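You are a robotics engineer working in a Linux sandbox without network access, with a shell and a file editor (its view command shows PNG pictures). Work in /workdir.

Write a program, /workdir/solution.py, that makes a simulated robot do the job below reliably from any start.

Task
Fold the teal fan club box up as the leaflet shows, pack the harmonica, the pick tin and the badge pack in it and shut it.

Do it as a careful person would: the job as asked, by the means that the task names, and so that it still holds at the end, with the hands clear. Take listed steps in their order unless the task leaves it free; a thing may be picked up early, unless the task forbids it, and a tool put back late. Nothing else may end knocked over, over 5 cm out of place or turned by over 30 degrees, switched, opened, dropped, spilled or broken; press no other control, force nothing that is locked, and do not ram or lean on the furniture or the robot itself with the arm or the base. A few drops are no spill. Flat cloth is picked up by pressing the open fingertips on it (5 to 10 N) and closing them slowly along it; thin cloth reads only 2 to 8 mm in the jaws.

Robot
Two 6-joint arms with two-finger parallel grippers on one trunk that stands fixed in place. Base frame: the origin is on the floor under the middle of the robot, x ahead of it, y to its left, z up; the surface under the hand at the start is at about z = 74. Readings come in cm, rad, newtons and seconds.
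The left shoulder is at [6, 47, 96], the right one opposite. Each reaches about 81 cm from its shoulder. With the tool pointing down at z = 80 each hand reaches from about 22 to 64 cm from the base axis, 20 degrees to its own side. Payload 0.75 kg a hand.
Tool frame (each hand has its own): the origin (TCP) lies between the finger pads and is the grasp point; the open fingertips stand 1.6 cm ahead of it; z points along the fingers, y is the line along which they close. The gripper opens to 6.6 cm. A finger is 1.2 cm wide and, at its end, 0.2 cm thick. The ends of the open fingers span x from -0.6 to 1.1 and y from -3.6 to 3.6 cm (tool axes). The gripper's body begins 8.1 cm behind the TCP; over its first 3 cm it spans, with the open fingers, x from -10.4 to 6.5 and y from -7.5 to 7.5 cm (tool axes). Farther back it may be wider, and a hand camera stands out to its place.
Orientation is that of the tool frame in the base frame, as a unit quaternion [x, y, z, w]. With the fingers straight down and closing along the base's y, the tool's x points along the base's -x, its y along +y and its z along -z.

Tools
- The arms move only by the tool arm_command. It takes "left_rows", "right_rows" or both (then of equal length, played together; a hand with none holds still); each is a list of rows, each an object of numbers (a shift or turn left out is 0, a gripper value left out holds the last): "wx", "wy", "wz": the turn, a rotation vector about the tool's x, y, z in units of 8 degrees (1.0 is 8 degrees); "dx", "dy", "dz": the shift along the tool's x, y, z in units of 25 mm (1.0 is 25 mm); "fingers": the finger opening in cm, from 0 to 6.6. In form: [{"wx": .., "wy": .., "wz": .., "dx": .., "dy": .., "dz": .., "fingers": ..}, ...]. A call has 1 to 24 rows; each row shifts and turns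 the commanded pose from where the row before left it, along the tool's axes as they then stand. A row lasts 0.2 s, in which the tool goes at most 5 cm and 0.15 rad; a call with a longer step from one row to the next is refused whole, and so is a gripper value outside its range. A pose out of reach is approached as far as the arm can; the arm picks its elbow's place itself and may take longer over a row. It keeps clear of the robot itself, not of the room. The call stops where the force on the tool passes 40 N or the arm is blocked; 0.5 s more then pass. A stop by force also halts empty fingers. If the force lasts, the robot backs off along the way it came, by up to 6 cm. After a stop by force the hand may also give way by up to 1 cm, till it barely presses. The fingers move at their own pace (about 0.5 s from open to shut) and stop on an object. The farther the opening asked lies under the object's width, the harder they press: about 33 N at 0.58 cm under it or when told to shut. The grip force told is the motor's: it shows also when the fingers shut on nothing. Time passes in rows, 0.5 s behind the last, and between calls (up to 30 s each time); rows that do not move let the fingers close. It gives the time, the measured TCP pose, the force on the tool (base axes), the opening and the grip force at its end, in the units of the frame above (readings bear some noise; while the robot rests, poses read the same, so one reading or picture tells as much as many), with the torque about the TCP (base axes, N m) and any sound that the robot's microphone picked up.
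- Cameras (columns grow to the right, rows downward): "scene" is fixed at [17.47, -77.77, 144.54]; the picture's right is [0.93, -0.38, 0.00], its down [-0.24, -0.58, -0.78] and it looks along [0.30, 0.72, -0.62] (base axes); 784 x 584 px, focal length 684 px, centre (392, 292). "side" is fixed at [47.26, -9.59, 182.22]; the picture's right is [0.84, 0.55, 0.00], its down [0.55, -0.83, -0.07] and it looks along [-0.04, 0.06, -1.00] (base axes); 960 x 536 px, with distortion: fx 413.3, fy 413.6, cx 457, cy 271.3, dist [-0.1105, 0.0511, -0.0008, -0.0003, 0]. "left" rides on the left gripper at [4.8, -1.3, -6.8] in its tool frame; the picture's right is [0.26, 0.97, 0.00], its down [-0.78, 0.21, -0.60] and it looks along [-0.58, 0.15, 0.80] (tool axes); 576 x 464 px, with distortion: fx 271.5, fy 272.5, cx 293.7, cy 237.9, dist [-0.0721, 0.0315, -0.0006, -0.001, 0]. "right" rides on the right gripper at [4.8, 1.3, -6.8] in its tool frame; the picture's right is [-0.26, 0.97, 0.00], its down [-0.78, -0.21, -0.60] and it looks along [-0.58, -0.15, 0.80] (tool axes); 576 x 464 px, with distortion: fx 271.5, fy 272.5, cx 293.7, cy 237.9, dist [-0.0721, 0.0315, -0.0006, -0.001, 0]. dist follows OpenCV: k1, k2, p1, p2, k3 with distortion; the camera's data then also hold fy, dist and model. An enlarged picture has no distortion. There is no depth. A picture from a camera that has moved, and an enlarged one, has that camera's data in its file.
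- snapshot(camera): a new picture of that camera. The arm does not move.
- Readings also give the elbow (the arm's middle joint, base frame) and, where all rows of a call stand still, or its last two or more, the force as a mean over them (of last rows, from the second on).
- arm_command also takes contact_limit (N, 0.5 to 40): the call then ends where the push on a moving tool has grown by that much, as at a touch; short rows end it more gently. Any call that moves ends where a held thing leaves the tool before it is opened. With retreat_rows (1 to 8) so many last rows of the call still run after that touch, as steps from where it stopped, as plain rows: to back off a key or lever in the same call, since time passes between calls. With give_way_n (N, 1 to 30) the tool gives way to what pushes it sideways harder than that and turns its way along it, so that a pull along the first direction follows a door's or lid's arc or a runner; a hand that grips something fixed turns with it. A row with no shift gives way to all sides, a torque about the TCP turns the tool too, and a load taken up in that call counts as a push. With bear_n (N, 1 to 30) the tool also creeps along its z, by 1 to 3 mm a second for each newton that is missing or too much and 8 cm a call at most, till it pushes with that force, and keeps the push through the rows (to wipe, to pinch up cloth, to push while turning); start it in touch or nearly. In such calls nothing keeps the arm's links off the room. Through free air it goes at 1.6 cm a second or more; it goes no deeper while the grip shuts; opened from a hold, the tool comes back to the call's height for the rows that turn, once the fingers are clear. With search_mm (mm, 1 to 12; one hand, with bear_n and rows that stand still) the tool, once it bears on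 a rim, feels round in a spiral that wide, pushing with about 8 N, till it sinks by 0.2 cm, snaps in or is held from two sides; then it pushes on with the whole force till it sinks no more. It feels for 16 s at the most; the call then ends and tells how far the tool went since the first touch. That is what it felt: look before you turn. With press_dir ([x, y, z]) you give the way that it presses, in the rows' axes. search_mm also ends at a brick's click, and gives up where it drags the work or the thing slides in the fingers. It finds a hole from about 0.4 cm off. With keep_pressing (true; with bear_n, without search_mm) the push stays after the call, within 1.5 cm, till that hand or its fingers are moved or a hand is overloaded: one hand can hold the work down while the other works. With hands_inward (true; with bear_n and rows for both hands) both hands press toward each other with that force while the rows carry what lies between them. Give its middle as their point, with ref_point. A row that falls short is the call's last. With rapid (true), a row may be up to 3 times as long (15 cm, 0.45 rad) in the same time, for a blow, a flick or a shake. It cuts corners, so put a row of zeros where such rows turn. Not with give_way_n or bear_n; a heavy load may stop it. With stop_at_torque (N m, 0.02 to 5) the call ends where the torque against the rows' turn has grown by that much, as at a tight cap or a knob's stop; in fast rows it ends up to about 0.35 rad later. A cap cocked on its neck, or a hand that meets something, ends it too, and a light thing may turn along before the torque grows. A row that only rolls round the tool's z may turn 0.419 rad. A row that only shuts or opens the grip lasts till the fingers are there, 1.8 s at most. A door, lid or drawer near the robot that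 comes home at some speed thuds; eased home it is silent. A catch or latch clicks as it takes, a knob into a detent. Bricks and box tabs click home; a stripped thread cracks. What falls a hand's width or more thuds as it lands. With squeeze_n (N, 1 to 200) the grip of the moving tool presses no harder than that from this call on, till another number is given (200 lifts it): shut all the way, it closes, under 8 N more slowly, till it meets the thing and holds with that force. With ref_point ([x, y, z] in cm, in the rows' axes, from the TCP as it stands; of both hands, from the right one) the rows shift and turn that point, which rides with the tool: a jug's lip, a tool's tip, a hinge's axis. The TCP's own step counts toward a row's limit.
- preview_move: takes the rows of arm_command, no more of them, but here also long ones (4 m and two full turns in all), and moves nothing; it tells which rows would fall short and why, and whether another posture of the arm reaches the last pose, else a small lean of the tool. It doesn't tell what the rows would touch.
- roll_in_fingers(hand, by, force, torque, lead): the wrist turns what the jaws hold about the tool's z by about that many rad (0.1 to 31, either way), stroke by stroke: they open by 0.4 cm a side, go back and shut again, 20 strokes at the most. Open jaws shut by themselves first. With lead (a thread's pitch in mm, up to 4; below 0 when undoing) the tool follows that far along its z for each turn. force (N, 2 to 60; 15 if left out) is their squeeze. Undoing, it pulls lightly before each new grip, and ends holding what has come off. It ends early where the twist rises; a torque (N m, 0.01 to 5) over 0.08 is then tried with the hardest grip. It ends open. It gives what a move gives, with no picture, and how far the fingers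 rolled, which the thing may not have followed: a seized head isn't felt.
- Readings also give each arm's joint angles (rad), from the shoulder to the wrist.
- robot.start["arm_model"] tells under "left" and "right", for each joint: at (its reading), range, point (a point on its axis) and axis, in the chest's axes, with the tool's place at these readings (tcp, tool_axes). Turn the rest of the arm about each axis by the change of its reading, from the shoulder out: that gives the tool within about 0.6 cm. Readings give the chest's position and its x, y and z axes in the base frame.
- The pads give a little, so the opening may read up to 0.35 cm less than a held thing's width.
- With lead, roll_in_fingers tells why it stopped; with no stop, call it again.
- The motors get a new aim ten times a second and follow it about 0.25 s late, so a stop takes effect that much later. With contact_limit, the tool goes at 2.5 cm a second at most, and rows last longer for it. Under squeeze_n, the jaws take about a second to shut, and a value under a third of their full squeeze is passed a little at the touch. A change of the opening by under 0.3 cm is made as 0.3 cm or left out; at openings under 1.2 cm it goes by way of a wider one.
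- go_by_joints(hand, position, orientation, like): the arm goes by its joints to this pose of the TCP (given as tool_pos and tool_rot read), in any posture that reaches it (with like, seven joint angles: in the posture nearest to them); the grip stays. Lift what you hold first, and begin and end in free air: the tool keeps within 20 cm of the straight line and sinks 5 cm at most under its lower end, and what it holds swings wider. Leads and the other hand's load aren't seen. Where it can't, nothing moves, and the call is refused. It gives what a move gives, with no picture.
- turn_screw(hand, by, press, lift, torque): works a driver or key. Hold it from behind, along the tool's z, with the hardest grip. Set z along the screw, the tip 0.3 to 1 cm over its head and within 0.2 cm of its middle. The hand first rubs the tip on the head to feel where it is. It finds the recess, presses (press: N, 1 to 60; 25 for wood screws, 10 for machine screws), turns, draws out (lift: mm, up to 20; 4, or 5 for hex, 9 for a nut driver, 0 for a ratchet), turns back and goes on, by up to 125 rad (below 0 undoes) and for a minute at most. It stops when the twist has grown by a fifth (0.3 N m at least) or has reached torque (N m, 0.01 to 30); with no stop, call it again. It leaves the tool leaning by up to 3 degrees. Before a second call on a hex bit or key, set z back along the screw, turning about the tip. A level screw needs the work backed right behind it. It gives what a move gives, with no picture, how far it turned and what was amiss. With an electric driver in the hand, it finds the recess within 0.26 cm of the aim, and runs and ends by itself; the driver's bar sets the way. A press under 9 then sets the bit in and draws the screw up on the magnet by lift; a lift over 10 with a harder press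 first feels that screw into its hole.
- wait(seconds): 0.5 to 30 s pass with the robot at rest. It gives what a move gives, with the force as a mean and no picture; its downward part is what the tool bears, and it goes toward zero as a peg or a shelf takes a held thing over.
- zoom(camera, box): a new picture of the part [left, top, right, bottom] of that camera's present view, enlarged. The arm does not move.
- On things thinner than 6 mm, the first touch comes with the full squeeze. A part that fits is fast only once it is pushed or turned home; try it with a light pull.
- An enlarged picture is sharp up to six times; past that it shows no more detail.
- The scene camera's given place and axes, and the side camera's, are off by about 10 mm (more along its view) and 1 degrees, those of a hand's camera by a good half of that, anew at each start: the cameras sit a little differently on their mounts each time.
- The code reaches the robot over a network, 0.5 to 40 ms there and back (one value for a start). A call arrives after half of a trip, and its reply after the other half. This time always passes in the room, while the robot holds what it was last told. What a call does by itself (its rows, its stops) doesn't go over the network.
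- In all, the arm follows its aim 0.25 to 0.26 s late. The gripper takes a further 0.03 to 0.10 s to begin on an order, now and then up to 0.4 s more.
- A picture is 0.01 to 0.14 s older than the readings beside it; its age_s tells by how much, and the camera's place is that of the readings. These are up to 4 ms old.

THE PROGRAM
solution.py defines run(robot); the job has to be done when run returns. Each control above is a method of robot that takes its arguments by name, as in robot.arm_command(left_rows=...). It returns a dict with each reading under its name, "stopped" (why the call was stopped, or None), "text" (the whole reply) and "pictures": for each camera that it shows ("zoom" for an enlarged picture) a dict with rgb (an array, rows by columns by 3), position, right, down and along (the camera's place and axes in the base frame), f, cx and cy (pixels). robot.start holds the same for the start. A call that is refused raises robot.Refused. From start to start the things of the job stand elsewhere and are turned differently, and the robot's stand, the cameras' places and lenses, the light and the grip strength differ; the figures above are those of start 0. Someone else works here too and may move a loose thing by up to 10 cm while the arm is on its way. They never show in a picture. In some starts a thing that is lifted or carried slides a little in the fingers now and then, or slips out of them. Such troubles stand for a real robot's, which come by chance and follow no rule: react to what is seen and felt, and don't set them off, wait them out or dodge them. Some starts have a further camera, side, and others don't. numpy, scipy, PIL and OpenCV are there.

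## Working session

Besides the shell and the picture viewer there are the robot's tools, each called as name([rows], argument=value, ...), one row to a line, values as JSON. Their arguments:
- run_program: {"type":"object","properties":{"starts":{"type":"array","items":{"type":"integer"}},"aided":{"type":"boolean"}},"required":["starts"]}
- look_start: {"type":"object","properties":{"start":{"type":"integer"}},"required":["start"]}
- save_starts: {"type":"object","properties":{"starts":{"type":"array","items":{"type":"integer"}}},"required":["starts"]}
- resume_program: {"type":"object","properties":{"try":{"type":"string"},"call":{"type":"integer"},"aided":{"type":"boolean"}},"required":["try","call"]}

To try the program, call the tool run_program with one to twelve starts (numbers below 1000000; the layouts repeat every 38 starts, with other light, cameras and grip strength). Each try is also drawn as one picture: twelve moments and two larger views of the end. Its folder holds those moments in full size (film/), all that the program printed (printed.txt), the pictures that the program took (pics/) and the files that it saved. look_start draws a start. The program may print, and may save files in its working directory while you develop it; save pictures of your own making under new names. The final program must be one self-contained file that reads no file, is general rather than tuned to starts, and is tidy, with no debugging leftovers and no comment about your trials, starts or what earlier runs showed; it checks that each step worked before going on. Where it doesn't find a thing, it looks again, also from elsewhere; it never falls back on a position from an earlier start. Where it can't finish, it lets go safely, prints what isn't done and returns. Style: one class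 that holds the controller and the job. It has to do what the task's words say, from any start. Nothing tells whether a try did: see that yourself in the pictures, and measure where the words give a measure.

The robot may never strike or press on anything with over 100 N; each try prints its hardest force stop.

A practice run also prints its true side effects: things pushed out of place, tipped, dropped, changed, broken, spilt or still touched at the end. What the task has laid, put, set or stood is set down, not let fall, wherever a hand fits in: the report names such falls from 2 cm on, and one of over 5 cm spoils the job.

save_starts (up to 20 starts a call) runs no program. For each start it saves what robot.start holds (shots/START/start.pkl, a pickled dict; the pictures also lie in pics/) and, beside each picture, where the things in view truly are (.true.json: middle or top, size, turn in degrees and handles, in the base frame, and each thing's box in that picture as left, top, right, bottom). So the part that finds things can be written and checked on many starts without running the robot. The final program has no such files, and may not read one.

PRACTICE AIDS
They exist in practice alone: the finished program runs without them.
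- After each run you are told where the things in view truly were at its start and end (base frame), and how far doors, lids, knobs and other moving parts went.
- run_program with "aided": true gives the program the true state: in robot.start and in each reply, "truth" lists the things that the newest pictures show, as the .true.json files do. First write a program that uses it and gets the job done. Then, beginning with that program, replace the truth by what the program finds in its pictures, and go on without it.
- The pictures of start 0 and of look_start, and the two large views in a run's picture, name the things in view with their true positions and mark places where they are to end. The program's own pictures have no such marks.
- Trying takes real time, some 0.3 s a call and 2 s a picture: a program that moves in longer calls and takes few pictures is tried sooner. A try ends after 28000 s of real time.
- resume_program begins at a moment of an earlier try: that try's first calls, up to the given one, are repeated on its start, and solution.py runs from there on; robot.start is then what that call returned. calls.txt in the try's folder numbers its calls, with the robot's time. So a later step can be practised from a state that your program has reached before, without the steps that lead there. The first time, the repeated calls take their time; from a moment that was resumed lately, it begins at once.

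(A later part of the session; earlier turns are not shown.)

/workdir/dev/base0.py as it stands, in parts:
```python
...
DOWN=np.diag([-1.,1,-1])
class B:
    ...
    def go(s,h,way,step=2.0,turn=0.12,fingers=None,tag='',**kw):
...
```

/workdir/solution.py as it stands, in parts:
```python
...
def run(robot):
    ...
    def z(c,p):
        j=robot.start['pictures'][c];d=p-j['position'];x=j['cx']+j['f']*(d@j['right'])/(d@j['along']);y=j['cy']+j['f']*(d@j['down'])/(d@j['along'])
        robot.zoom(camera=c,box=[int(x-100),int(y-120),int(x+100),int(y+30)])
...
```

View /tmp/a.png

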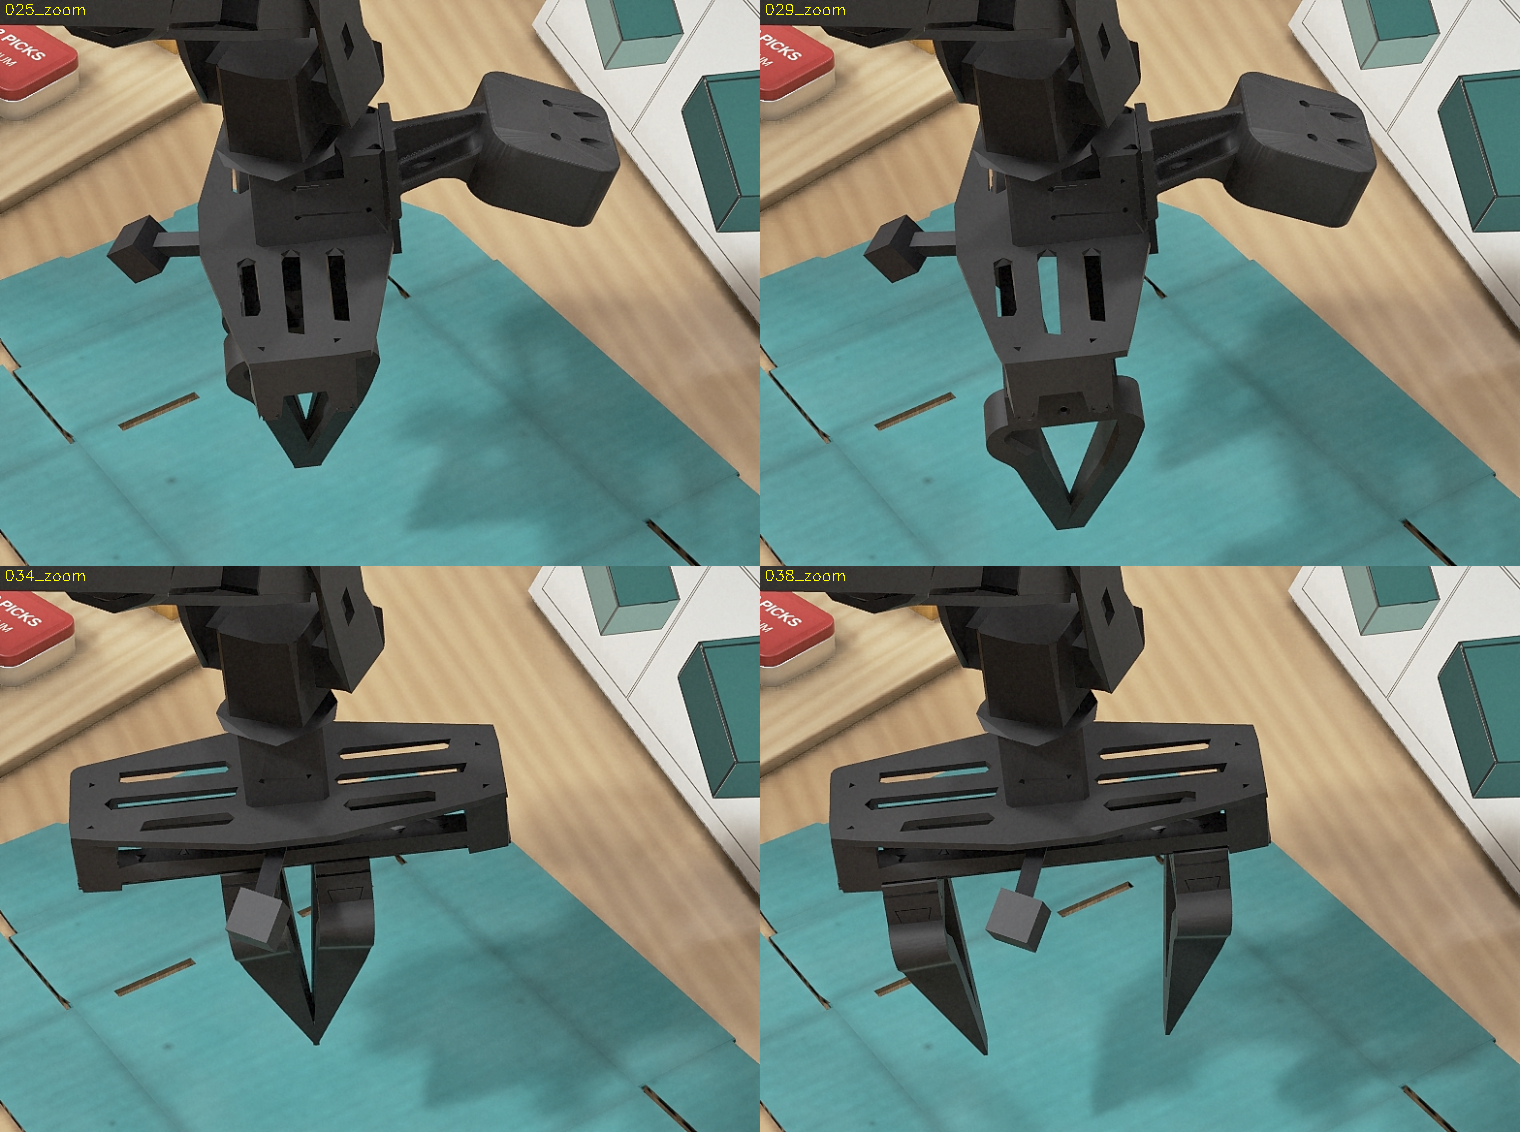

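View /tmp/b.png

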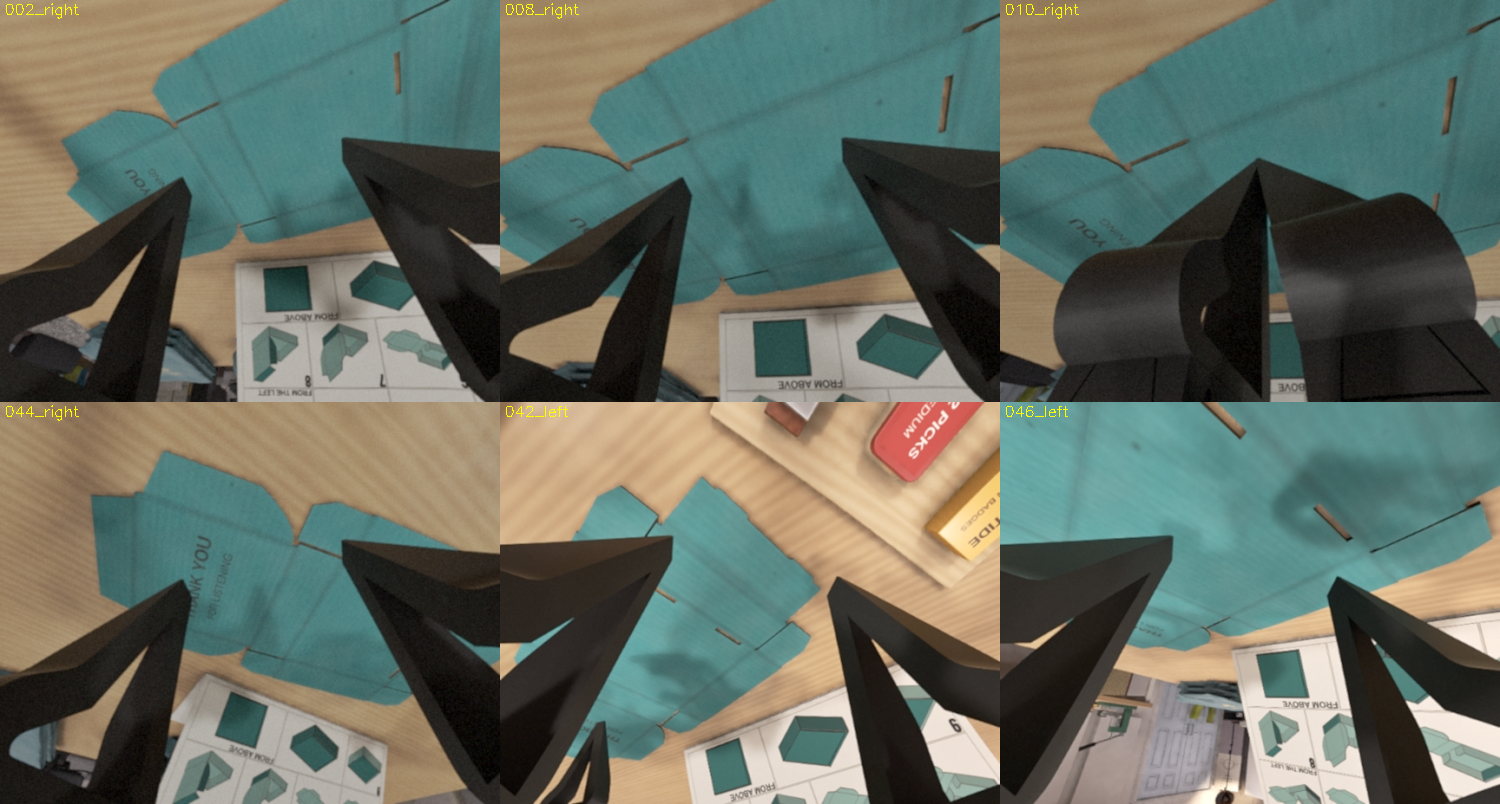

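```bash
cd /workdir; cat > dev/vis.py <<'E'
import numpy as np, cv2
from scipy.spatial.transform import Rotation as Rot
from scipy.ndimage import map_coordinates, gaussian_filter1d
TABLE=74.0; HALF=0.15
def unit(v): v=np.asarray(v,float); return v/np.linalg.norm(v)
def rot(axis,deg): return Rot.from_rotvec(unit(axis)*np.radians(deg)).as_matrix()
def frame(R=np.eye(3),p=(0,0,0)):
    T=np.eye(4);T[:3,:3]=R;T[:3,3]=p;return T
def apply(T,P): return np.asarray(P,float)@T[:3,:3].T+T[:3,3]
def inv(T): return frame(T[:3,:3].T,-T[:3,:3].T@T[:3,3])
def twist(x): return frame(Rot.from_rotvec(x[3:]).as_matrix(),x[:3])
def both(half): return half+[(-u,v) for u,v in half[::-1]]
def make_panels():
    P={'floor':(None,None,None,both([(8.15,-8.66),(8.15,8.66)])),
       'front':('floor',(0,8.66),(1,0),both([(8.15,8.66),(8.15,13.65)])),
       'top':('front',(0,13.65),(1,0),both([(7.8,13.65),(7.8,14.32)])),
       'inner':('top',(0,14.32),(1,0),both([(7.8,14.32),(7.55,19.1),(6.15,19.1),(5.95,19.4),(2.95,19.4),(2.75,19.1)])),
       'back':('floor',(0,-8.66),(-1,0),both([(8.15,-13.66),(8.15,-8.66)])),
       'lid':('back',(0,-13.66),(-1,0),both([(7.8,-29.8),(7.8,-13.66)])),
       'flap':('lid',(0,-29.8),(-1,0),both([(6.05,-33.95),(7.2,-29.8)]))}
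    for n,s in(('near',-1),('far',1)):
        m=lambda pts:[(s*u,v) for u,v in pts][::s]
        P[n]=('floor',(s*8.15,0),(0,-s),m([(8.15,-8.33),(13.15,-8.33),(13.15,8.33),(8.15,8.33)]))
        ear=[(8.45,8.33),(13.0,8.33),(13.0,12.2),(12.05,14.15),(8.45,14.15)]
        P[n+'_fe']=(n,(0,8.33),(1,0),m(ear))
        P[n+'_be']=(n,(0,-8.33),(-1,0),m([(u,-v) for u,v in ear[::-1]]))
        P[n+'_w']=('lid',(s*7.8,0),(0,-s),m([(7.8,-29.1),(11.85,-27.6),(11.85,-18.7),(11.0,-16.9),(9.9,-15.4),(8.9,-14.6),(7.8,-14.2)]))
    return {k:(a,b,c,np.array(d,float)) for k,(a,b,c,d) in P.items()}
PANELS=make_panels()
SLOTS=[np.array([(s*4.5+a*1.8,7.98+b*.225) for a,b in((-1,-1),(-1,1),(1,1),(1,-1))]) for s in(-1,1)]
def panel_frames(ang):
    F={}
    for n,(par,piv,ax,_) in PANELS.items():
        if par is None:F[n]=np.eye(4);continue
        R=rot([*ax,0],ang.get(n,0.));p=np.array([*piv,0.]);F[n]=F[par]@frame(R,p-R@p)
    return F
def inside(poly,q):
    a=poly;b=np.roll(poly,-1,0);x=q[:,:1];y=q[:,1:2]
    c=((a[:,1]>y)!=(b[:,1]>y))&(x<(b[:,0]-a[:,0])*(y-a[:,1])/(b[:,1]-a[:,1]+1e-12)+a[:,0])
    return c.sum(1)%2==1
class Pic:
    def __init__(s,j):
        s.rgb=j['rgb'];s.h,s.w=s.rgb.shape[:2]
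        A=np.column_stack([j['right'],j['down'],j['along']]);s.T=frame(Rot.from_matrix(A).as_matrix(),j['position'])
        s.K=np.array([[j['f'],0,j['cx']],[0,j.get('fy',j['f']),j['cy']],[0,0,1.]]);s.dist=np.array(j.get('dist',np.zeros(5)),float)
        s.img=cv2.GaussianBlur(s.rgb.astype('f4'),(0,0),0.8)
    def project(s,C):
        z=np.maximum(C[...,2],1e-3);x=np.clip(C[...,0]/z,-3,3);y=np.clip(C[...,1]/z,-3,3);k1,k2,p1,p2,k3=s.dist;r=x*x+y*y;g=1+r*(k1+r*(k2+r*k3))
        return np.stack([(x*g+2*p1*x*y+p2*(r+2*x*x))*s.K[0,0]+s.K[0,2]-.5,(y*g+p1*(r+2*y*y)+2*p2*x*y)*s.K[1,1]+s.K[1,2]-.5],-1)
    def rays(s,px):
        q=cv2.undistortPoints(np.asarray(px,float).reshape(-1,1,2)+.5,s.K,s.dist).reshape(-1,2);return np.column_stack([q,np.ones(len(q))])
    def sample(s,px):
        return cv2.remap(s.img,px[...,0].astype('f4'),px[...,1].astype('f4'),cv2.INTER_LINEAR,borderValue=0)
def tealness(c): return (c[...,1]-c[...,0])/(c[...,1]+c[...,0]+12)
def edge_samples(step=0.5):
    out=[]
    polys=[(n,p[3]) for n,p in PANELS.items()]+[('floor',s) for s in SLOTS]
    for k,(n,poly) in enumerate(polys):
        for i,(a,b) in enumerate(zip(poly,np.roll(poly,-1,0))):
            L=np.linalg.norm(b-a);m=int(L/step)
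            if L<.6:continue
            t=(b-a)/L
            for f in (np.arange(m)+.5)/m: out.append((n,*(a+f*(b-a)),*t,k*100+i))
    return np.array([o[0] for o in out]),np.array([o[1:] for o in out])
ENAME,EDGE=edge_samples()
def depth_of(F,eye,D,skip=None):
    best=np.full(len(D),np.inf)
    for n,T in F.items():
        I=inv(T);e=apply(I,eye);d=D@I[:3,:3].T
        for z in(-HALF,HALF):
            t=(z-e[2])/np.where(abs(d[:,2])<1e-9,1e-9,d[:,2]);q=(e+t[:,None]*d)[:,:2]
            ok=(t>0)&inside(PANELS[n][3],q)
            if n=='floor':ok&=~inside(SLOTS[0],q)&~inside(SLOTS[1],q)
            if skip is not None: ok&=skip!=n
            best=np.where(ok,np.minimum(best,t),best)
    return best
def outline(pic,C,F):
    """C: camera in box frame"""
    I=inv(C);n=len(EDGE);M=np.stack([F[k] for k in ENAME])
    def w(q): return np.einsum('nij,nj->ni',M[:,:3,:3],q)+M[:,:3,3]
    q=np.column_stack([EDGE[:,:2],np.zeros(n)]);t=np.column_stack([EDGE[:,2:4],np.zeros(n)]);o=np.column_stack([t[:,1],-t[:,0],t[:,2]])
    pr=lambda q:pic.project(apply(I,w(q)))
    c=pr(q);tt=pr(q+.05*t)-c;nn=np.column_stack([tt[:,1],-tt[:,0]]);nn/=np.linalg.norm(nn,axis=1)[:,None]+1e-9
    nn*=np.sign(((pr(q+.05*o)-c)*nn).sum(1))[:,None]
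    q[:,2]=HALF*np.sign(((pr(q+[0,0,.05])-c)*nn).sum(1))
    px=pr(q);z=apply(I,w(q))[:,2]
    ok=(z>2)&(px[:,0]>3)&(px[:,0]<pic.w-4)&(px[:,1]>3)&(px[:,1]<pic.h-4)
    i=np.flatnonzero(ok)
    if len(i)==0:return i,q[i],px[i],nn[i]
    D=pic.rays(px[i]+1.0*nn[i])@C[:3,:3].T
    i=i[np.isinf(depth_of(F,C[:3,3],D))]
    return i,q[i],px[i],nn[i]
def match(pic,px,nn,reach):
    s=np.arange(-reach-6,reach+6.01,.5);col=pic.sample(px[:,None]+s[None,:,None]*nn[:,None])
    red=col[...,0];g=np.gradient(gaussian_filter1d(red,1.0,axis=1),axis=1);te=tealness(col)
    tin=np.maximum.reduce([np.roll(te,k,1) for k in(4,7,11)]);tout=np.roll(te,-3,1)
    good=(tin>.1)&(tout<.03)&(np.roll(red,-3,1)>1.25*np.roll(red,3,1)+4)&(abs(s)<=reach)
    peak=(g>=np.roll(g,1,1))&(g>np.roll(g,-1,1))&good
    score=np.where(peak,g*np.exp(-.5*(s/reach)**2),0);k=score.argmax(1);r=np.arange(len(k));k=np.clip(k,1,len(s)-2)
    a,b,c=g[r,k-1],g[r,k],g[r,k+1]
    return score.max(1)>1,s[k]+.25*(a-c)/np.minimum(a-2*b+c,-1e-6)
def fit_cam(pic,C,ang={},reaches=(40,25,15,8,5,3,3),sig=(1.5,.08)):
    F=panel_frames(ang);C0=C;x=np.zeros(6);W=np.diag([1/sig[0]]*3+[1/sig[1]]*3)
    for reach in reaches:
        i,q,px,nn=outline(pic,C0@twist(x),F)
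        if len(i)<10:return None
        ok,d=match(pic,px,nn,reach);i,q,px,nn,d=i[ok],q[ok],px[ok],nn[ok],d[ok]
        if len(i)<10:return None
        P=np.array([apply(F[ENAME[k]],p) for k,p in zip(i,q)]);goal=px+d[:,None]*nn
        f=lambda x:((pic.project(apply(inv(C0@twist(x)),P))-goal)*nn).sum(1)
        for it in range(4):
            r=f(x);J=np.column_stack([(f(x+1e-4*e)-r)/1e-4 for e in np.eye(6)]);sc=max(.7,reach/4/(1+it*.5));w=1/(1+(r/sc)**2)/sc**2/4
            H=J.T@(J*w[:,None])+W@W;x=x-np.linalg.solve(H,J.T@(w*r)+W@W@x)
    return dict(C=C0@twist(x),n=int((abs(r)<1.5).sum()),of=len(ok),rms=np.median(abs(r)),i=i,r=r,goal=goal,nn=nn,q=q,cov=np.linalg.inv(H))
def draw(pic,C,ang={}):
    im=(255*(pic.rgb[...,::-1]/255.)**.75).astype('u1').copy();F=panel_frames(ang)
    for n,p in PANELS.items():
        poly=p[3];pts=np.vstack([np.linspace(a,b,8) for a,b in zip(poly,np.roll(poly,-1,0))])
        Cc=apply(inv(C)@F[n],np.column_stack([pts,np.full(len(pts),HALF)]))
        px=pic.project(Cc)
        for a,b,z in zip(px,px[1:],Cc[:,2]):
            if z>2 and abs(a-b).max()<200:cv2.line(im,tuple((a*16).astype(int)),tuple((b*16).astype(int)),(0,0,255),1,cv2.LINE_AA,4)
    return im
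E
cat dev/base0.py > solution.py; cat >> solution.py <<'E'
def run(robot):
    b=B(robot);log=[];rng=np.random.default_rng(1)
    def snap(c):
        r=robot.snapshot(camera=c);log.append((c,r['pictures'][c],dict(b.last,pictures=None)))
    c=np.array(b.truth['box']['centre'])
    b.go('left',[([30,25,100],DOWN)])
    for h,n,sg in(('right',22,1),('left',12,-1)):
        for k in range(n):
            p=c+[rng.uniform(-12,2),rng.uniform(-18,6) if sg>0 else rng.uniform(6,14),rng.uniform(7,20)]
            az=np.arctan2(p[1]+47*sg,p[0]-6)+(rng.uniform(-1.5,1.5) if sg>0 else rng.uniform(-.4,.4))
            tilt=rng.uniform(0,40) if sg>0 else rng.uniform(20,40)
            R=rot([np.sin(az),-np.cos(az),0],tilt)@rot([0,0,1],sg*45+rng.uniform(-100,100))@DOWN
            b.go(h,[(p,R),(p,R),(p,R)],step=3,turn=.14);snap(h)
        if sg>0:b.go(h,[([30,-40,100],DOWN)])
    pickle.dump((robot.start,log),open('log.pkl','wb'))
    print('\n'*3000)
E
```

```text
(no output)
```

run_program(starts=[2,9], aided=true)

```text
start 2: the program ran to its end; ended at 91 s after 70 calls; force stops 0; side effects: none; picture: runs/005_start2/film.png
truly, at the start (base frame, cm): teal fan club box middle [39.8, -9.8, 74.1], turned 174.0 degrees; harmonica middle [49.1, 19.6, 75.8], turned 95.0 degrees; teal fan club box inside top [39.8, -9.9, 74.3], turned 174.0 degrees; pick tin middle [41.1, 18.8, 75.8], turned 95.0 degrees; badge pack middle [31.6, 18.0, 75.9], turned 95.0 degrees; teal fan club box right side middle [29.2, -8.7, 74.1], turned to -0.0 degrees (shut 90.0, open 0.0); teal fan club box right front ear middle [30.3, 2.5, 74.1], turned to -0.0 degrees (shut 90.0, open 0.0); teal fan club box right back ear middle [28.1, -19.8, 74.1], turned to 0.0 degrees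 (shut 90.0, open 0.0); picking board middle [39.6, 18.7, 74.4], turned 95.0 degrees; teal fan club box front wall middle [40.9, 1.3, 74.1], turned to -0.0 degrees (shut 90.0, open 0.0); teal fan club box back wall middle [38.7, -20.9, 74.1], turned to -0.0 degrees (shut 90.0, open 0.0); teal fan club box wall top middle [41.2, 4.2, 74.1], turned to -0.0 degrees (shut 90.0, open 0.0); teal fan club box inner wall middle [41.5, 7.0, 74.1], turned to 0.0 degrees (shut 90.0, open 0.0); teal fan club box left side middle [50.4, -10.8, 74.1], turned to -0.0 degrees (shut 90.0, open 0.0); teal fan club box right lid wing middle [28.0, -30.9, 74.1], turned to 0.0 degrees (shut 90.0, open 0.0); teal fan club box left front ear middle [51.5, 0.4, 74.1], turned to -0.0 degrees (shut 90.0, open 0.0)
truly, at the end (base frame, cm): teal fan club box middle [39.8, -9.8, 74.1], turned 174.0 degrees; harmonica middle [49.1, 19.6, 75.8], turned 95.0 degrees; teal fan club box inside top [39.8, -9.9, 74.3], turned 174.0 degrees; pick tin middle [41.1, 18.8, 75.8], turned 95.0 degrees; badge pack middle [31.6, 18.0, 75.9], turned 95.0 degrees; teal fan club box right front ear middle [30.3, 2.5, 74.1], turned to -0.0 degrees (shut 90.0, open 0.0); teal fan club box right side middle [29.2, -8.7, 74.1], turned to -0.0 degrees (shut 90.0, open 0.0); teal fan club box front wall middle [40.9, 1.3, 74.1], turned to -0.0 degrees (shut 90.0, open 0.0); teal fan club box wall top middle [41.2, 4.2, 74.1], turned to -0.0 degrees (shut 90.0, open 0.0); teal fan club box inner wall middle [41.5, 7.0, 74.1], turned to 0.0 degrees (shut 90.0, open 0.0); teal fan club box right back ear middle [28.1, -19.8, 74.1], turned to 0.0 degrees (shut 90.0, open 0.0); teal fan club box back wall middle [38.7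, -20.9, 74.1], turned to -0.0 degrees (shut 90.0, open 0.0); teal fan club box left front ear middle [51.5, 0.4, 74.1], turned to -0.0 degrees (shut 90.0, open 0.0); picking board middle [39.6, 18.7, 74.4], turned 95.0 degrees; teal fan club box left side middle [50.4, -10.8, 74.1], turned to -0.0 degrees (shut 90.0, open 0.0); teal fan club box lid flap middle [36.7, -41.6, 74.1], turned to 0.0 degrees (shut 90.0, open 0.0)
truly, parts that move: teal fan club box right side turns from 90 (shut) to 0 (open) degrees: -0 at the start, -0 to -0 on the way, -0 at the end; teal fan club box right front ear turns from 90 (shut) to 0 (open) degrees: -0 at the start, -0 to -0 on the way, -0 at the end; teal fan club box right back ear turns from 90 (shut) to 0 (open) degrees: 0 at the start, 0 to 0 on the way, 0 at the end; teal fan club box front wall turns from 90 (shut) to 0 (open) degrees: -0 at the start, -0 to -0 on the way, -0 at the end; teal fan club box back wall turns from 90 (shut) to 0 (open) degrees: -0 at the start, -0 to -0 on the way, -0 at the end; teal fan club box wall top turns from 90 (shut) to 0 (open) degrees: -0 at the start, -0 to -0 on the way, -0 at the end; teal fan club box inner wall turns from 90 (shut) to 0 (open) degrees: 0 at the start, 0 to 0 on the way, 0 at the end; teal fan club box left side turns from 90 (shut) to 0 (open) degrees: -0 at the start, -0 to -0 on the way, -0 at the end

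start 9: the program ran to its end; ended at 90 s after 70 calls; force stops 0; side effects: none; picture: runs/005_start9/film.png
truly, at the start (base frame, cm): teal fan club box middle [41.8, -7.4, 74.2], turned 179.0 degrees; harmonica middle [47.4, 23.5, 75.8], turned 39.0 degrees; teal fan club box inside top [41.7, -7.6, 74.3], turned 179.0 degrees; pick tin middle [42.3, 29.7, 75.8], turned 39.0 degrees; badge pack middle [36.3, 37.0, 75.9], turned 39.0 degrees; teal fan club box right side middle [31.1, -7.1, 74.2], turned to -0.0 degrees (shut 90.0, open 0.0); teal fan club box right front ear middle [31.4, 4.1, 74.2], turned to -0.0 degrees (shut 90.0, open 0.0); teal fan club box right back ear middle [30.8, -18.2, 74.2], turned to -0.0 degrees (shut 90.0, open 0.0); teal fan club box front wall middle [42.0, 3.8, 74.2], turned to -0.0 degrees (shut 90.0, open 0.0); teal fan club box back wall middle [41.5, -18.6, 74.2], turned to -0.1 degrees (shut 90.0, open 0.0); teal fan club box wall top middle [42.1, 6.6, 74.2], turned to -0.0 degrees (shut 90.0, open 0.0); teal fan club box inner wall middle [42.2, 9.4, 74.2], turned to 0.0 degrees (shut 90.0, open 0.0); teal fan club box left side middle [52.4, -7.7, 74.2], turned to -0.0 degrees (shut 90.0, open 0.0); teal fan club box left front ear middle [52.7, 3.6, 74.2], turned to -0.0 degrees (shut 90.0, open 0.0); teal fan club box left back ear middle [52.1, -18.8, 74.2], turned to -0.0 degrees (shut 90.0, open 0.0); teal fan club box right lid wing middle [31.5, -29.3, 74.1], turned to 0.0 degrees (shut 90.0, open 0.0)
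truly, at the end (base frame, cm): teal fan club box middle [41.8, -7.4, 74.2], turned 179.0 degrees; harmonica middle [47.4, 23.5, 75.8], turned 39.0 degrees; teal fan club box inside top [41.7, -7.6, 74.3], turned 179.0 degrees; pick tin middle [42.3, 29.7, 75.8], turned 39.0 degrees; badge pack middle [36.3, 37.0, 75.9], turned 39.0 degrees; teal fan club box right front ear middle [31.4, 4.1, 74.2], turned to -0.0 degrees (shut 90.0, open 0.0); teal fan club box right side middle [31.1, -7.1, 74.2], turned to -0.0 degrees (shut 90.0, open 0.0); teal fan club box front wall middle [42.0, 3.8, 74.2], turned to -0.0 degrees (shut 90.0, open 0.0); teal fan club box wall top middle [42.1, 6.6, 74.2], turned to -0.0 degrees (shut 90.0, open 0.0); teal fan club box inner wall middle [42.2, 9.4, 74.2], turned to 0.0 degrees (shut 90.0, open 0.0); teal fan club box right back ear middle [30.8, -18.2, 74.2], turned to -0.0 degrees (shut 90.0, open 0.0); teal fan club box left front ear middle [52.7, 3.6, 74.2], turned to -0.0 degrees (shut 90.0, open 0.0); teal fan club box back wall middle [41.5, -18.6, 74.2], turned to -0.1 degrees (shut 90.0, open 0.0); teal fan club box left side middle [52.4, -7.7, 74.2], turned to -0.0 degrees (shut 90.0, open 0.0); teal fan club box right lid wing middle [31.5, -29.3, 74.1], turned to 0.0 degrees (shut 90.0, open 0.0); teal fan club box lid flap middle [40.9, -39.4, 74.2], turned to 0.0 degrees (shut 90.0, open 0.0)
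truly, parts that move: teal fan club box right side turns from 90 (shut) to 0 (open) degrees: -0 at the start, -0 to -0 on the way, -0 at the end; teal fan club box right front ear turns from 90 (shut) to 0 (open) degrees: -0 at the start, -0 to -0 on the way, -0 at the end; teal fan club box right back ear turns from 90 (shut) to 0 (open) degrees: -0 at the start, -0 to -0 on the way, -0 at the end; teal fan club box front wall turns from 90 (shut) to 0 (open) degrees: -0 at the start, -0 to -0 on the way, -0 at the end; teal fan club box back wall turns from 90 (shut) to 0 (open) degrees: -0.1 at the start, -0.1 to -0.1 on the way, -0.1 at the end; teal fan club box wall top turns from 90 (shut) to 0 (open) degrees: -0 at the start, -0 to -0 on the way, -0 at the end; teal fan club box inner wall turns from 90 (shut) to 0 (open) degrees: 0 at the start, 0 to 0 on the way, 0 at the end; teal fan club box left side turns from 90 (shut) to 0 (open) degrees: -0 at the start, -0 to -0 on the way, -0 at the end
```

```bash
cd /workdir; cat > dev/cal1.py <<'E'
import sys,pickle;sys.path.insert(0,'dev')
from vis import *
np.set_printoptions(precision=2,suppress=True,linewidth=200)
for run in sys.argv[1:]:
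    st,log=pickle.load(open(f'runs/{run}/log.pkl','rb'))
    b=st['truth'][0];assert b['name']=='teal fan club box'
    Bx=frame(rot([0,0,1],b['yaw']+180),[*b['centre'][:2],74.15]);ims=[];out=[]
    for h,j,rd in log:
        pic=Pic(j);C=inv(Bx)@pic.T;f=fit_cam(pic,C)
        if f is None:print('none');continue
        Tr=frame(Rot.from_quat(rd[h+'_tool_rot']).as_matrix(),rd[h+'_tool_pos']);Tt=Bx@f['C']@inv(pic.T)@Tr
        print(h,Tr[:3,3],'dp',Tt[:3,3]-Tr[:3,3],'dw',np.degrees(Rot.from_matrix(Tt[:3,:3]@Tr[:3,:3].T).as_rotvec()),f['n'],f['of'],round(f['rms'],2),np.sqrt(np.diag(f['cov']))[:3].max().round(2))
        ims.append(cv2.resize(draw(pic,f['C']),(384,309),interpolation=cv2.INTER_AREA));out.append((h,j,rd,f))
    pickle.dump((st,Bx,out),open(f'/tmp/{run}.pkl','wb'))
    cv2.imwrite(f'/tmp/{run}.png',np.vstack([np.hstack(ims[k*4:k*4+4]) for k in range(3)]))
E
time python3 dev/cal1.py 005_start2 > /tmp/o.txt; cat /tmp/o.txt; python3 dev/cal1.py 005_start9 | head -12
```

```text
right [34.85 -4.98 83.09] dp [-0.76  0.56 -0.49] dw [ 1.5  -1.49 -0.95] 110 177 0.29 0.19
right [ 39.49 -17.88  87.52] dp [-0.29 -0.01 -0.72] dw [2.46 0.76 0.95] 97 144 0.23 0.87
right [32.58 -8.82 85.57] dp [-0.85  0.71 -0.57] dw [ 1.97 -1.43 -0.19] 152 229 0.25 0.08
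right [ 30.59 -21.2   90.67] dp [-0.24 -0.02 -0.41] dw [ 1.   -1.09  0.34] 163 245 0.15 0.14
right [ 41.12 -10.37  88.21] dp [-0.03 -0.26 -0.51] dw [ 0.55 -1.41 -0.23] 134 229 0.25 0.17
right [ 34.95 -24.7   88.86] dp [-0.09 -0.62 -0.71] dw [-0.86 -1.77 -1.09] 177 260 0.18 0.11
right [ 28.31 -15.14  87.28] dp [-0.61 -0.08 -0.55] dw [1.39 0.14 0.47] 153 246 0.2 0.1
right [ 36.05 -21.38  91.6 ] dp [-0.46 -0.04 -0.4 ] dw [ 0.71 -1.41 -0.18] 157 246 0.19 0.17
right [29.86 -8.17 90.04] dp [-0.37 -0.06 -0.42] dw [ 0.7  -0.75 -0.29] 115 158 0.23 0.22
right [ 30.54 -25.55  92.12] dp [-0.91  0.07 -0.59] dw [-0.29 -1.67 -1.49] 182 267 0.21 0.15
right [ 31.76 -27.42  89.51] dp [-0.56  0.3  -0.51] dw [-0.24 -2.25 -1.44] 153 247 0.28 0.09
right [ 30.62 -12.51  91.61] dp [-0.83  0.52 -0.45] dw [ 1.55 -1.32 -0.63] 165 272 0.17 0.15
right [ 40.39 -17.36  88.84] dp [-0.29 -0.21 -0.32] dw [ 0.87 -0.83  0.4 ] 157 324 0.27 0.12
right [39.29 -6.72 89.76] dp [-0.8   1.26 -0.67] dw [ 2.18 -1.76  1.3 ] 124 132 0.21 0.24
right [ 39.43 -25.91  91.55] dp [-0.08  1.   -0.91] dw [ 1.24 -1.23 -0.35] 116 143 0.17 0.49
right [ 37.3  -23.62  86.33] dp [-0.91  0.29 -0.61] dw [ 2.6  -1.62  0.86] 101 147 0.19 0.28
right [ 29.5  -12.41  85.84] dp [-0.68  0.44 -0.5 ] dw [ 0.85 -2.13 -1.06] 135 238 0.17 0.12
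right [ 39.82 -12.82  91.63] dp [-0.65  1.16 -0.5 ] dw [ 2.12 -2.45  0.58] 140 142 0.23 0.26
right [ 41.88 -21.49  84.9 ] dp [-0.48 -0.22 -0.49] dw [ 1.13 -1.07  0.09] 155 270 0.28 0.08
right [ 37.62 -24.58  85.71] dp [-0.43  0.75 -0.41] dw [ 2.16 -0.21  0.55] 85 130 0.19 0.39
right [35.89 -7.83 90.56] dp [-0.67  0.94 -0.47] dw [ 2.07 -1.14  0.31] 147 174 0.2 0.15
right [ 29.49 -22.47  84.58] dp [-0.88  0.33 -0.53] dw [ 1.92 -0.83  0.29] 150 261 0.18 0.09
left [41.24  2.73 91.28] dp [-0.08 -0.42  0.65] dw [-2.71  1.85  1.48] 108 169 0.19 0.21
left [37.41  0.47 82.08] dp [-0.23  0.23  0.42] dw [-2.35  0.61  2.51] 210 301 0.14 0.09
left [34.93  2.48 84.  ] dp [-0.45  0.12  0.32] dw [-2.47  0.76  2.35] 219 314 0.15 0.08
left [41.22 -0.37 84.96] dp [-0.26 -0.53  0.53] dw [-2.36  1.86  1.87] 106 132 0.21 0.16
left [30.57 -0.57 83.15] dp [-0.07 -0.34  0.61] dw [-2.61  2.2   1.72] 111 187 0.21 0.14
left [36.19  2.21 86.58] dp [-0.02 -0.44  0.72] dw [-2.27  1.16  2.29] 126 185 0.15 0.23
left [30.87  4.14 90.28] dp [-0.34 -0.    0.42] dw [-1.95  0.78  2.58] 231 313 0.2 0.1
left [33.34  0.41 81.41] dp [-0.15  0.35  0.39] dw [-2.04  0.98  3.09] 169 275 0.13 0.11
left [38.22 -0.17 83.8 ] dp [-0.64 -0.07  0.26] dw [-2.22  0.55  2.19] 182 294 0.18 0.1
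left [41.69 -1.81 90.87] dp [-0.59 -0.32  0.5 ] dw [-2.23  0.95  1.93] 140 147 0.19 0.19
left [33.13  2.31 81.36] dp [-0.27 -0.15  0.54] dw [-1.85  1.05  2.69] 225 335 0.24 0.04
left [29.48 -1.46 86.84] dp [-0.21 -0.25  0.67] dw [-1.67  1.4   2.55] 233 355 0.21 0.07
right [36.61 -2.46 83.16] dp [-0.67  0.04  0.72] dw [ 3.39  1.3  -4.6 ] 112 182 0.23 0.17
right [ 41.48 -15.59  87.45] dp [-0.92 -0.6  -0.44] dw [ 4.95  1.35 -2.92] 104 143 0.18 0.38
right [34.63 -6.29 85.56] dp [-0.9  -0.04  0.42] dw [ 4.09  1.31 -4.11] 151 245 0.22 0.09
right [ 32.53 -18.89  90.7 ] dp [-0.27 -0.61  0.23] dw [ 4.07  1.97 -3.9 ] 162 233 0.18 0.15
right [43.11 -7.83 88.37] dp [-0.05 -0.61  0.37] dw [ 4.06  1.87 -3.55] 123 228 0.25 0.2
right [ 36.91 -22.38  88.56] dp [ 0.58 -0.9   0.47] dw [ 2.96  0.84 -5.13] 171 240 0.18 0.13
right [ 30.35 -12.76  87.31] dp [-0.76 -0.9  -0.04] dw [ 4.02  2.54 -3.66] 150 250 0.17 0.1
right [ 37.94 -19.25  91.71] dp [-0.06 -0.7   0.48] dw [ 4.32  1.59 -4.06] 159 238 0.17 0.19
right [31.79 -5.69 90.16] dp [-0.29 -0.52  0.55] dw [ 3.42  2.43 -3.91] 112 161 0.24 0.23
right [ 32.57 -23.27  92.2 ] dp [ 0.05 -0.49  0.65] dw [ 2.9   0.5  -5.45] 180 273 0.16 0.16
right [ 33.63 -25.05  89.44] dp [ 0.11 -0.48  0.49] dw [ 2.95 -0.2  -5.71] 148 225 0.21 0.09
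right [32.61 -9.93 91.97] dp [-0.89 -0.11  0.5 ] dw [ 3.94  1.27 -4.02] 166 288 0.23 0.14
real	0m2.579s
user	0m2.530s
sys	0m0.226s
```

View /tmp/005_start2.png

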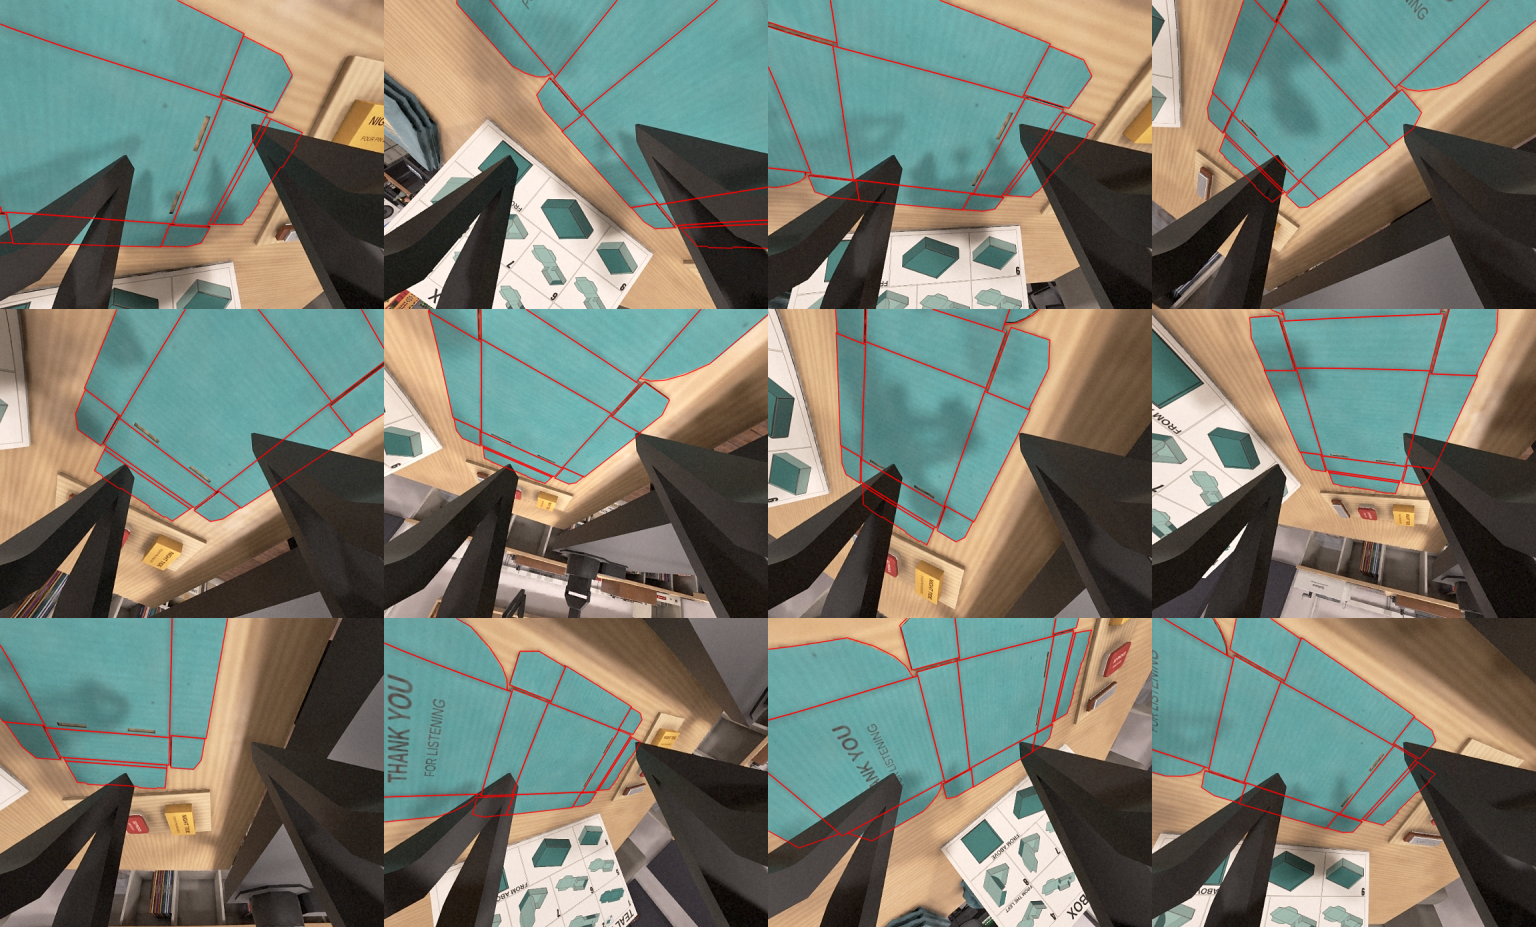

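```bash
cd /workdir; cat > dev/cal2.py <<'E'
import sys,pickle,collections;sys.path.insert(0,'dev')
from vis import *
from scipy.optimize import least_squares
np.set_printoptions(precision=2,suppress=True,linewidth=200)
acc=collections.defaultdict(list)
def fk(m,q,chest=(0,0,96)):
    T=frame(p=chest);Ts=[]
    for a,p,d in zip(m['axis'],m['point'],np.array(q)-m['at']):
        if np.any(a):
            R=Rot.from_rotvec(unit(a)*d).as_matrix();p=np.array(p);Ts.append((apply(T,p),T[:3,:3]@unit(a)));T=T@frame(R,p-R@p)
    return T@frame(Rot.from_matrix(np.array(m['tool_axes']).T).as_matrix(),m['tcp']),Ts
for run in sys.argv[1:]:
    st,Bx,out=pickle.load(open(f'/tmp/{run}.pkl','rb'))
    for h,j,rd,f in out:
        pic=Pic(j);D=pic.rays(f['goal'])@f['C'][:3,:3].T;e=f['C'][:3,3];t=(f['q'][:,2]-e[2])/D[:,2];P=e+t[:,None]*D
        for k,p,tt,q in zip(f['i'],P,t,f['q']):
            if tt<25: acc[int(EDGE[k,4])].append(((p[:2]-EDGE[k,:2])@[EDGE[k,3],-EDGE[k,2]],*EDGE[k,:2],q[2]))
    for hand in('right','left'):
        L=[(j,rd,f) for h,j,rd,f in out if h==hand];m=st['arm_model'][hand]
        pre=[]
        for j,rd,f in L:
            Tr=frame(Rot.from_quat(rd[hand+'_tool_rot']).as_matrix(),rd[hand+'_tool_pos']);T,ax=fk(m,rd[hand+'_joint angles'])
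            J=np.array([np.r_[np.cross(a,Tr[:3,3]-p),a] for p,a in ax]).T
            g=np.array([np.cross(ax[4][0]-p,[0,0,-1])@a/50 for p,a in ax]);g2=np.array([np.cross(Tr[:3,3]-p,[0,0,-1])@a/20 for p,a in ax])
            pre.append((Tr,inv(Tr)@Pic(j).T,J,np.r_[g[:3],g2[3:]],f,np.linalg.cholesky(np.linalg.inv(f['cov'])).T,np.linalg.norm(T[:3,3]-Tr[:3,3])))
        print(run,hand,'fk err',np.max([p[-1] for p in pre]).round(2))
        for mode in('off','off+grav'):
            def res(x,raw=False):
                o=[]
                for Tr,M,J,g,f,Wc,_ in pre:
                    d=J@(x[:6]+(x[12:18]*g if 'grav' in mode else 0));T=frame(Rot.from_rotvec(d[3:]).as_matrix()@Tr[:3,:3],Tr[:3,3]+d[:3])
                    C=inv(Bx@twist(np.r_[x[18:20],0,0,0,x[20]]))@T@M@twist(x[6:12]);E=inv(f['C'])@C;e=np.r_[E[:3,3],Rot.from_matrix(E[:3,:3]).as_rotvec()]
                    if raw:o.append(np.r_[(C@inv(M)-f['C']@inv(M))[:3,3],np.degrees(e[3:]),np.sqrt(np.diag(f['cov']))[:3].max()])
                    else:o.append(np.linalg.cholesky(np.linalg.inv(f['cov']+np.diag([.05]*3+[.002]*3)**2)).T@e)
                return np.array(o) if raw else np.r_[np.concatenate(o),x[:6]/.05,x[6:9]/.4,x[9:12]/.01,x[12:18]/.03,x[18:20]/.05,x[20]/.006]
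            s=least_squares(res,np.zeros(21),loss='soft_l1');x=s.x;r=res(x,True);r=r[r[:,6]<.2]
            print(' ',mode,'cost',round(s.cost),'off',np.degrees(x[:6]),'cam',x[6:9],np.degrees(x[9:12]),'grav',np.degrees(x[12:18]),'rms',np.sqrt((r**2).mean(0))[:6])
names=list(PANELS)+['slot','slot']
for k in sorted(acc):
    a=np.array(acc[k])
    if len(a)>15:print(names[k//100],k%100,len(a),a[:,1:3].mean(0),'d',np.median(a[:,0]).round(2),[np.median(a[a[:,3]*s>0,0]).round(2) if (a[:,3]*s>0).sum()>5 else None for s in(1,-1)])
E
python3 dev/cal2.py 005_start2 005_start9 | sed 's/np.float64//g'
```

```text
005_start2 right fk err 0.1
  off cost 53 off [ 0.69 -0.01  0.29 -0.51 -2.4   0.46] cam [ 0.25 -0.71 -0.04] [0.2  0.63 0.19] grav [ 0.  0.  0. -0.  0. -0.] rms [0.06 0.05 0.07 0.26 0.13 0.11]
  off+grav cost 45 off [ 0.56 -1.    0.77 -0.54 -2.54  0.46] cam [ 0.24 -0.73  0.  ] [0.23 0.63 0.24] grav [-0.    0.68  0.12  0.13  0.03  0.01] rms [0.07 0.05 0.08 0.23 0.1  0.09]
005_start2 left fk err 0.11
  off cost 14 off [-0.31 -0.68  0.76  2.13 -1.52  0.94] cam [-0.33 -0.11 -0.28] [0.21 0.39 0.24] grav [-0.  0.  0. -0.  0.  0.] rms [0.08 0.06 0.04 0.24 0.13 0.13]
  off+grav cost 14 off [-0.31 -0.89  0.87  2.14 -1.59  0.94] cam [-0.33 -0.12 -0.26] [0.21 0.39 0.24] grav [-0.    0.17 -0.13 -0.1   0.15 -0.04] rms [0.08 0.06 0.04 0.24 0.13 0.13]
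005_start9 right fk err 0.11
  off cost 53 off [-0.5  -0.38  0.27  3.39 -1.84  2.07] cam [-0.03 -0.41 -0.55] [-0.33  0.37  0.41] grav [ 0. -0.  0. -0. -0.  0.] rms [0.08 0.06 0.07 0.19 0.2  0.07]
  off+grav cost 51 off [-0.57 -0.82  0.28  3.37 -1.9   2.08] cam [-0.04 -0.42 -0.52] [-0.32  0.39  0.41] grav [ 0.    0.23  0.55  0.12 -0.04  0.01] rms [0.08 0.06 0.07 0.19 0.19 0.07]
005_start9 left fk err 0.11
  off cost 19 off [-0.23  0.68 -0.98 -0.38  1.72  1.59] cam [ 0.32  0.05 -0.5 ] [0.54 0.48 0.21] grav [ 0.  0. -0. -0. -0.  0.] rms [0.09 0.04 0.08 0.2  0.16 0.12]
  off+grav cost 18 off [-0.23  1.15 -1.36 -0.37  1.74  1.6 ] cam [ 0.32  0.1  -0.57] [0.54 0.48 0.2 ] grav [ 0.   -0.35  0.57 -0.52 -0.19 -0.01] rms [0.09 0.04 0.08 0.21 0.16 0.12]
front 1 19 [ 2.08 13.65] d 0.09 [(0.1), None]
inner 0 116 [ 7.68 16.52] d 0.02 [(0.02), None]
inner 1 19 [ 6.83 19.1 ] d -0.0 [(-0.0), None]
inner 3 69 [ 4.42 19.4 ] d -0.01 [(-0.01), (0.0)]
inner 5 159 [-0.1 19.1] d -0.01 [(-0.01), (-0.0)]
inner 7 68 [-4.39 19.4 ] d 0.0 [(0.0), None]
inner 9 21 [-6.83 19.1 ] d 0.0 [(0.0), None]
inner 10 124 [-7.69 16.46] d 0.04 [(0.02), (0.04)]
back 2 61 [ -8.15 -10.9 ] d -0.0 [None, (-0.0)]
back 3 18 [  0.   -13.66] d 0.18 [(0.18), (0.17)]
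lid 0 24 [  7.8  -20.32] d 0.03 [(0.03), None]
flap 0 25 [  6.65 -31.8 ] d 0.01 [(0.01), None]
flap 3 58 [  1.09 -33.95] d 0.0 [(0.0), None]
near 1 737 [-13.15   0.19] d 0.01 [(0.01), (0.01)]
near_fe 0 89 [-10.2   14.15] d 0.1 [(0.12), (0.03)]
near_fe 1 52 [-12.53  13.18] d -0.02 [(-0.02), (-0.03)]
near_fe 2 108 [-13.   10.2] d -0.04 [(-0.02), (-0.04)]
near_fe 4 18 [-8.45 13.89] d 0.06 [(0.06), None]
near_be 1 140 [-13.   -10.15] d -0.02 [(-0.02), (-0.03)]
near_be 2 70 [-12.53 -13.18] d -0.07 [(-0.07), (-0.08)]
near_be 3 133 [-10.26 -14.15] d -0.01 [(-0.02), (-0.01)]
near_be 4 56 [ -8.45 -11.67] d -0.01 [(-0.04), (-0.01)]
near_w 0 37 [ -8.34 -14.4 ] d -0.1 [(-0.1), (-0.09)]
near_w 1 36 [ -9.4 -15. ] d -0.11 [(-0.09), (-0.13)]
near_w 2 48 [-10.43 -16.12] d -0.11 [(-0.1), (-0.15)]
near_w 3 40 [-11.4  -17.75] d -0.08 [(-0.07), (-0.13)]
near_w 4 65 [-11.85 -20.95] d 0.03 [(0.09), (0.01)]
far 1 418 [13.15 -0.46] d 0.01 [(0.01), None]
far_fe 1 91 [13.   10.27] d -0.03 [(-0.03), None]
far_fe 2 39 [12.53 13.16] d -0.01 [(-0.01), None]
far_fe 3 76 [10.03 14.15] d 0.11 [(0.11), (0.1)]
far_be 0 93 [ 10.16 -14.15] d -0.01 [(-0.02), (-0.01)]
far_be 1 44 [ 12.54 -13.14] d -0.05 [(-0.05), None]
far_be 2 86 [ 13.  -10.1] d -0.01 [(-0.01), None]
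far_be 4 27 [  8.45 -12.32] d -0.07 [None, (-0.07)]
far_w 0 30 [  9.74 -28.38] d 0.0 [(0.0), None]
far_w 1 123 [ 11.85 -22.94] d 0.02 [(0.02), None]
far_w 2 35 [ 11.4  -17.75] d -0.07 [(-0.07), None]
far_w 3 41 [ 10.44 -16.14] d -0.09 [(-0.09), None]
far_w 4 29 [  9.39 -14.99] d -0.06 [(-0.06), None]
far_w 5 29 [  8.4  -14.42] d -0.06 [(-0.06), (-0.06)]
slot 1 145 [-4.46  8.21] d -0.01 [(-0.02), (-0.0)]
slot 3 157 [-4.45  7.76] d -0.03 [(-0.03), (-0.03)]
slot 1 153 [4.33 8.21] d -0.0 [(-0.01), (0.01)]
slot 3 151 [4.39 7.76] d -0.03 [(-0.03), (-0.02)]
```

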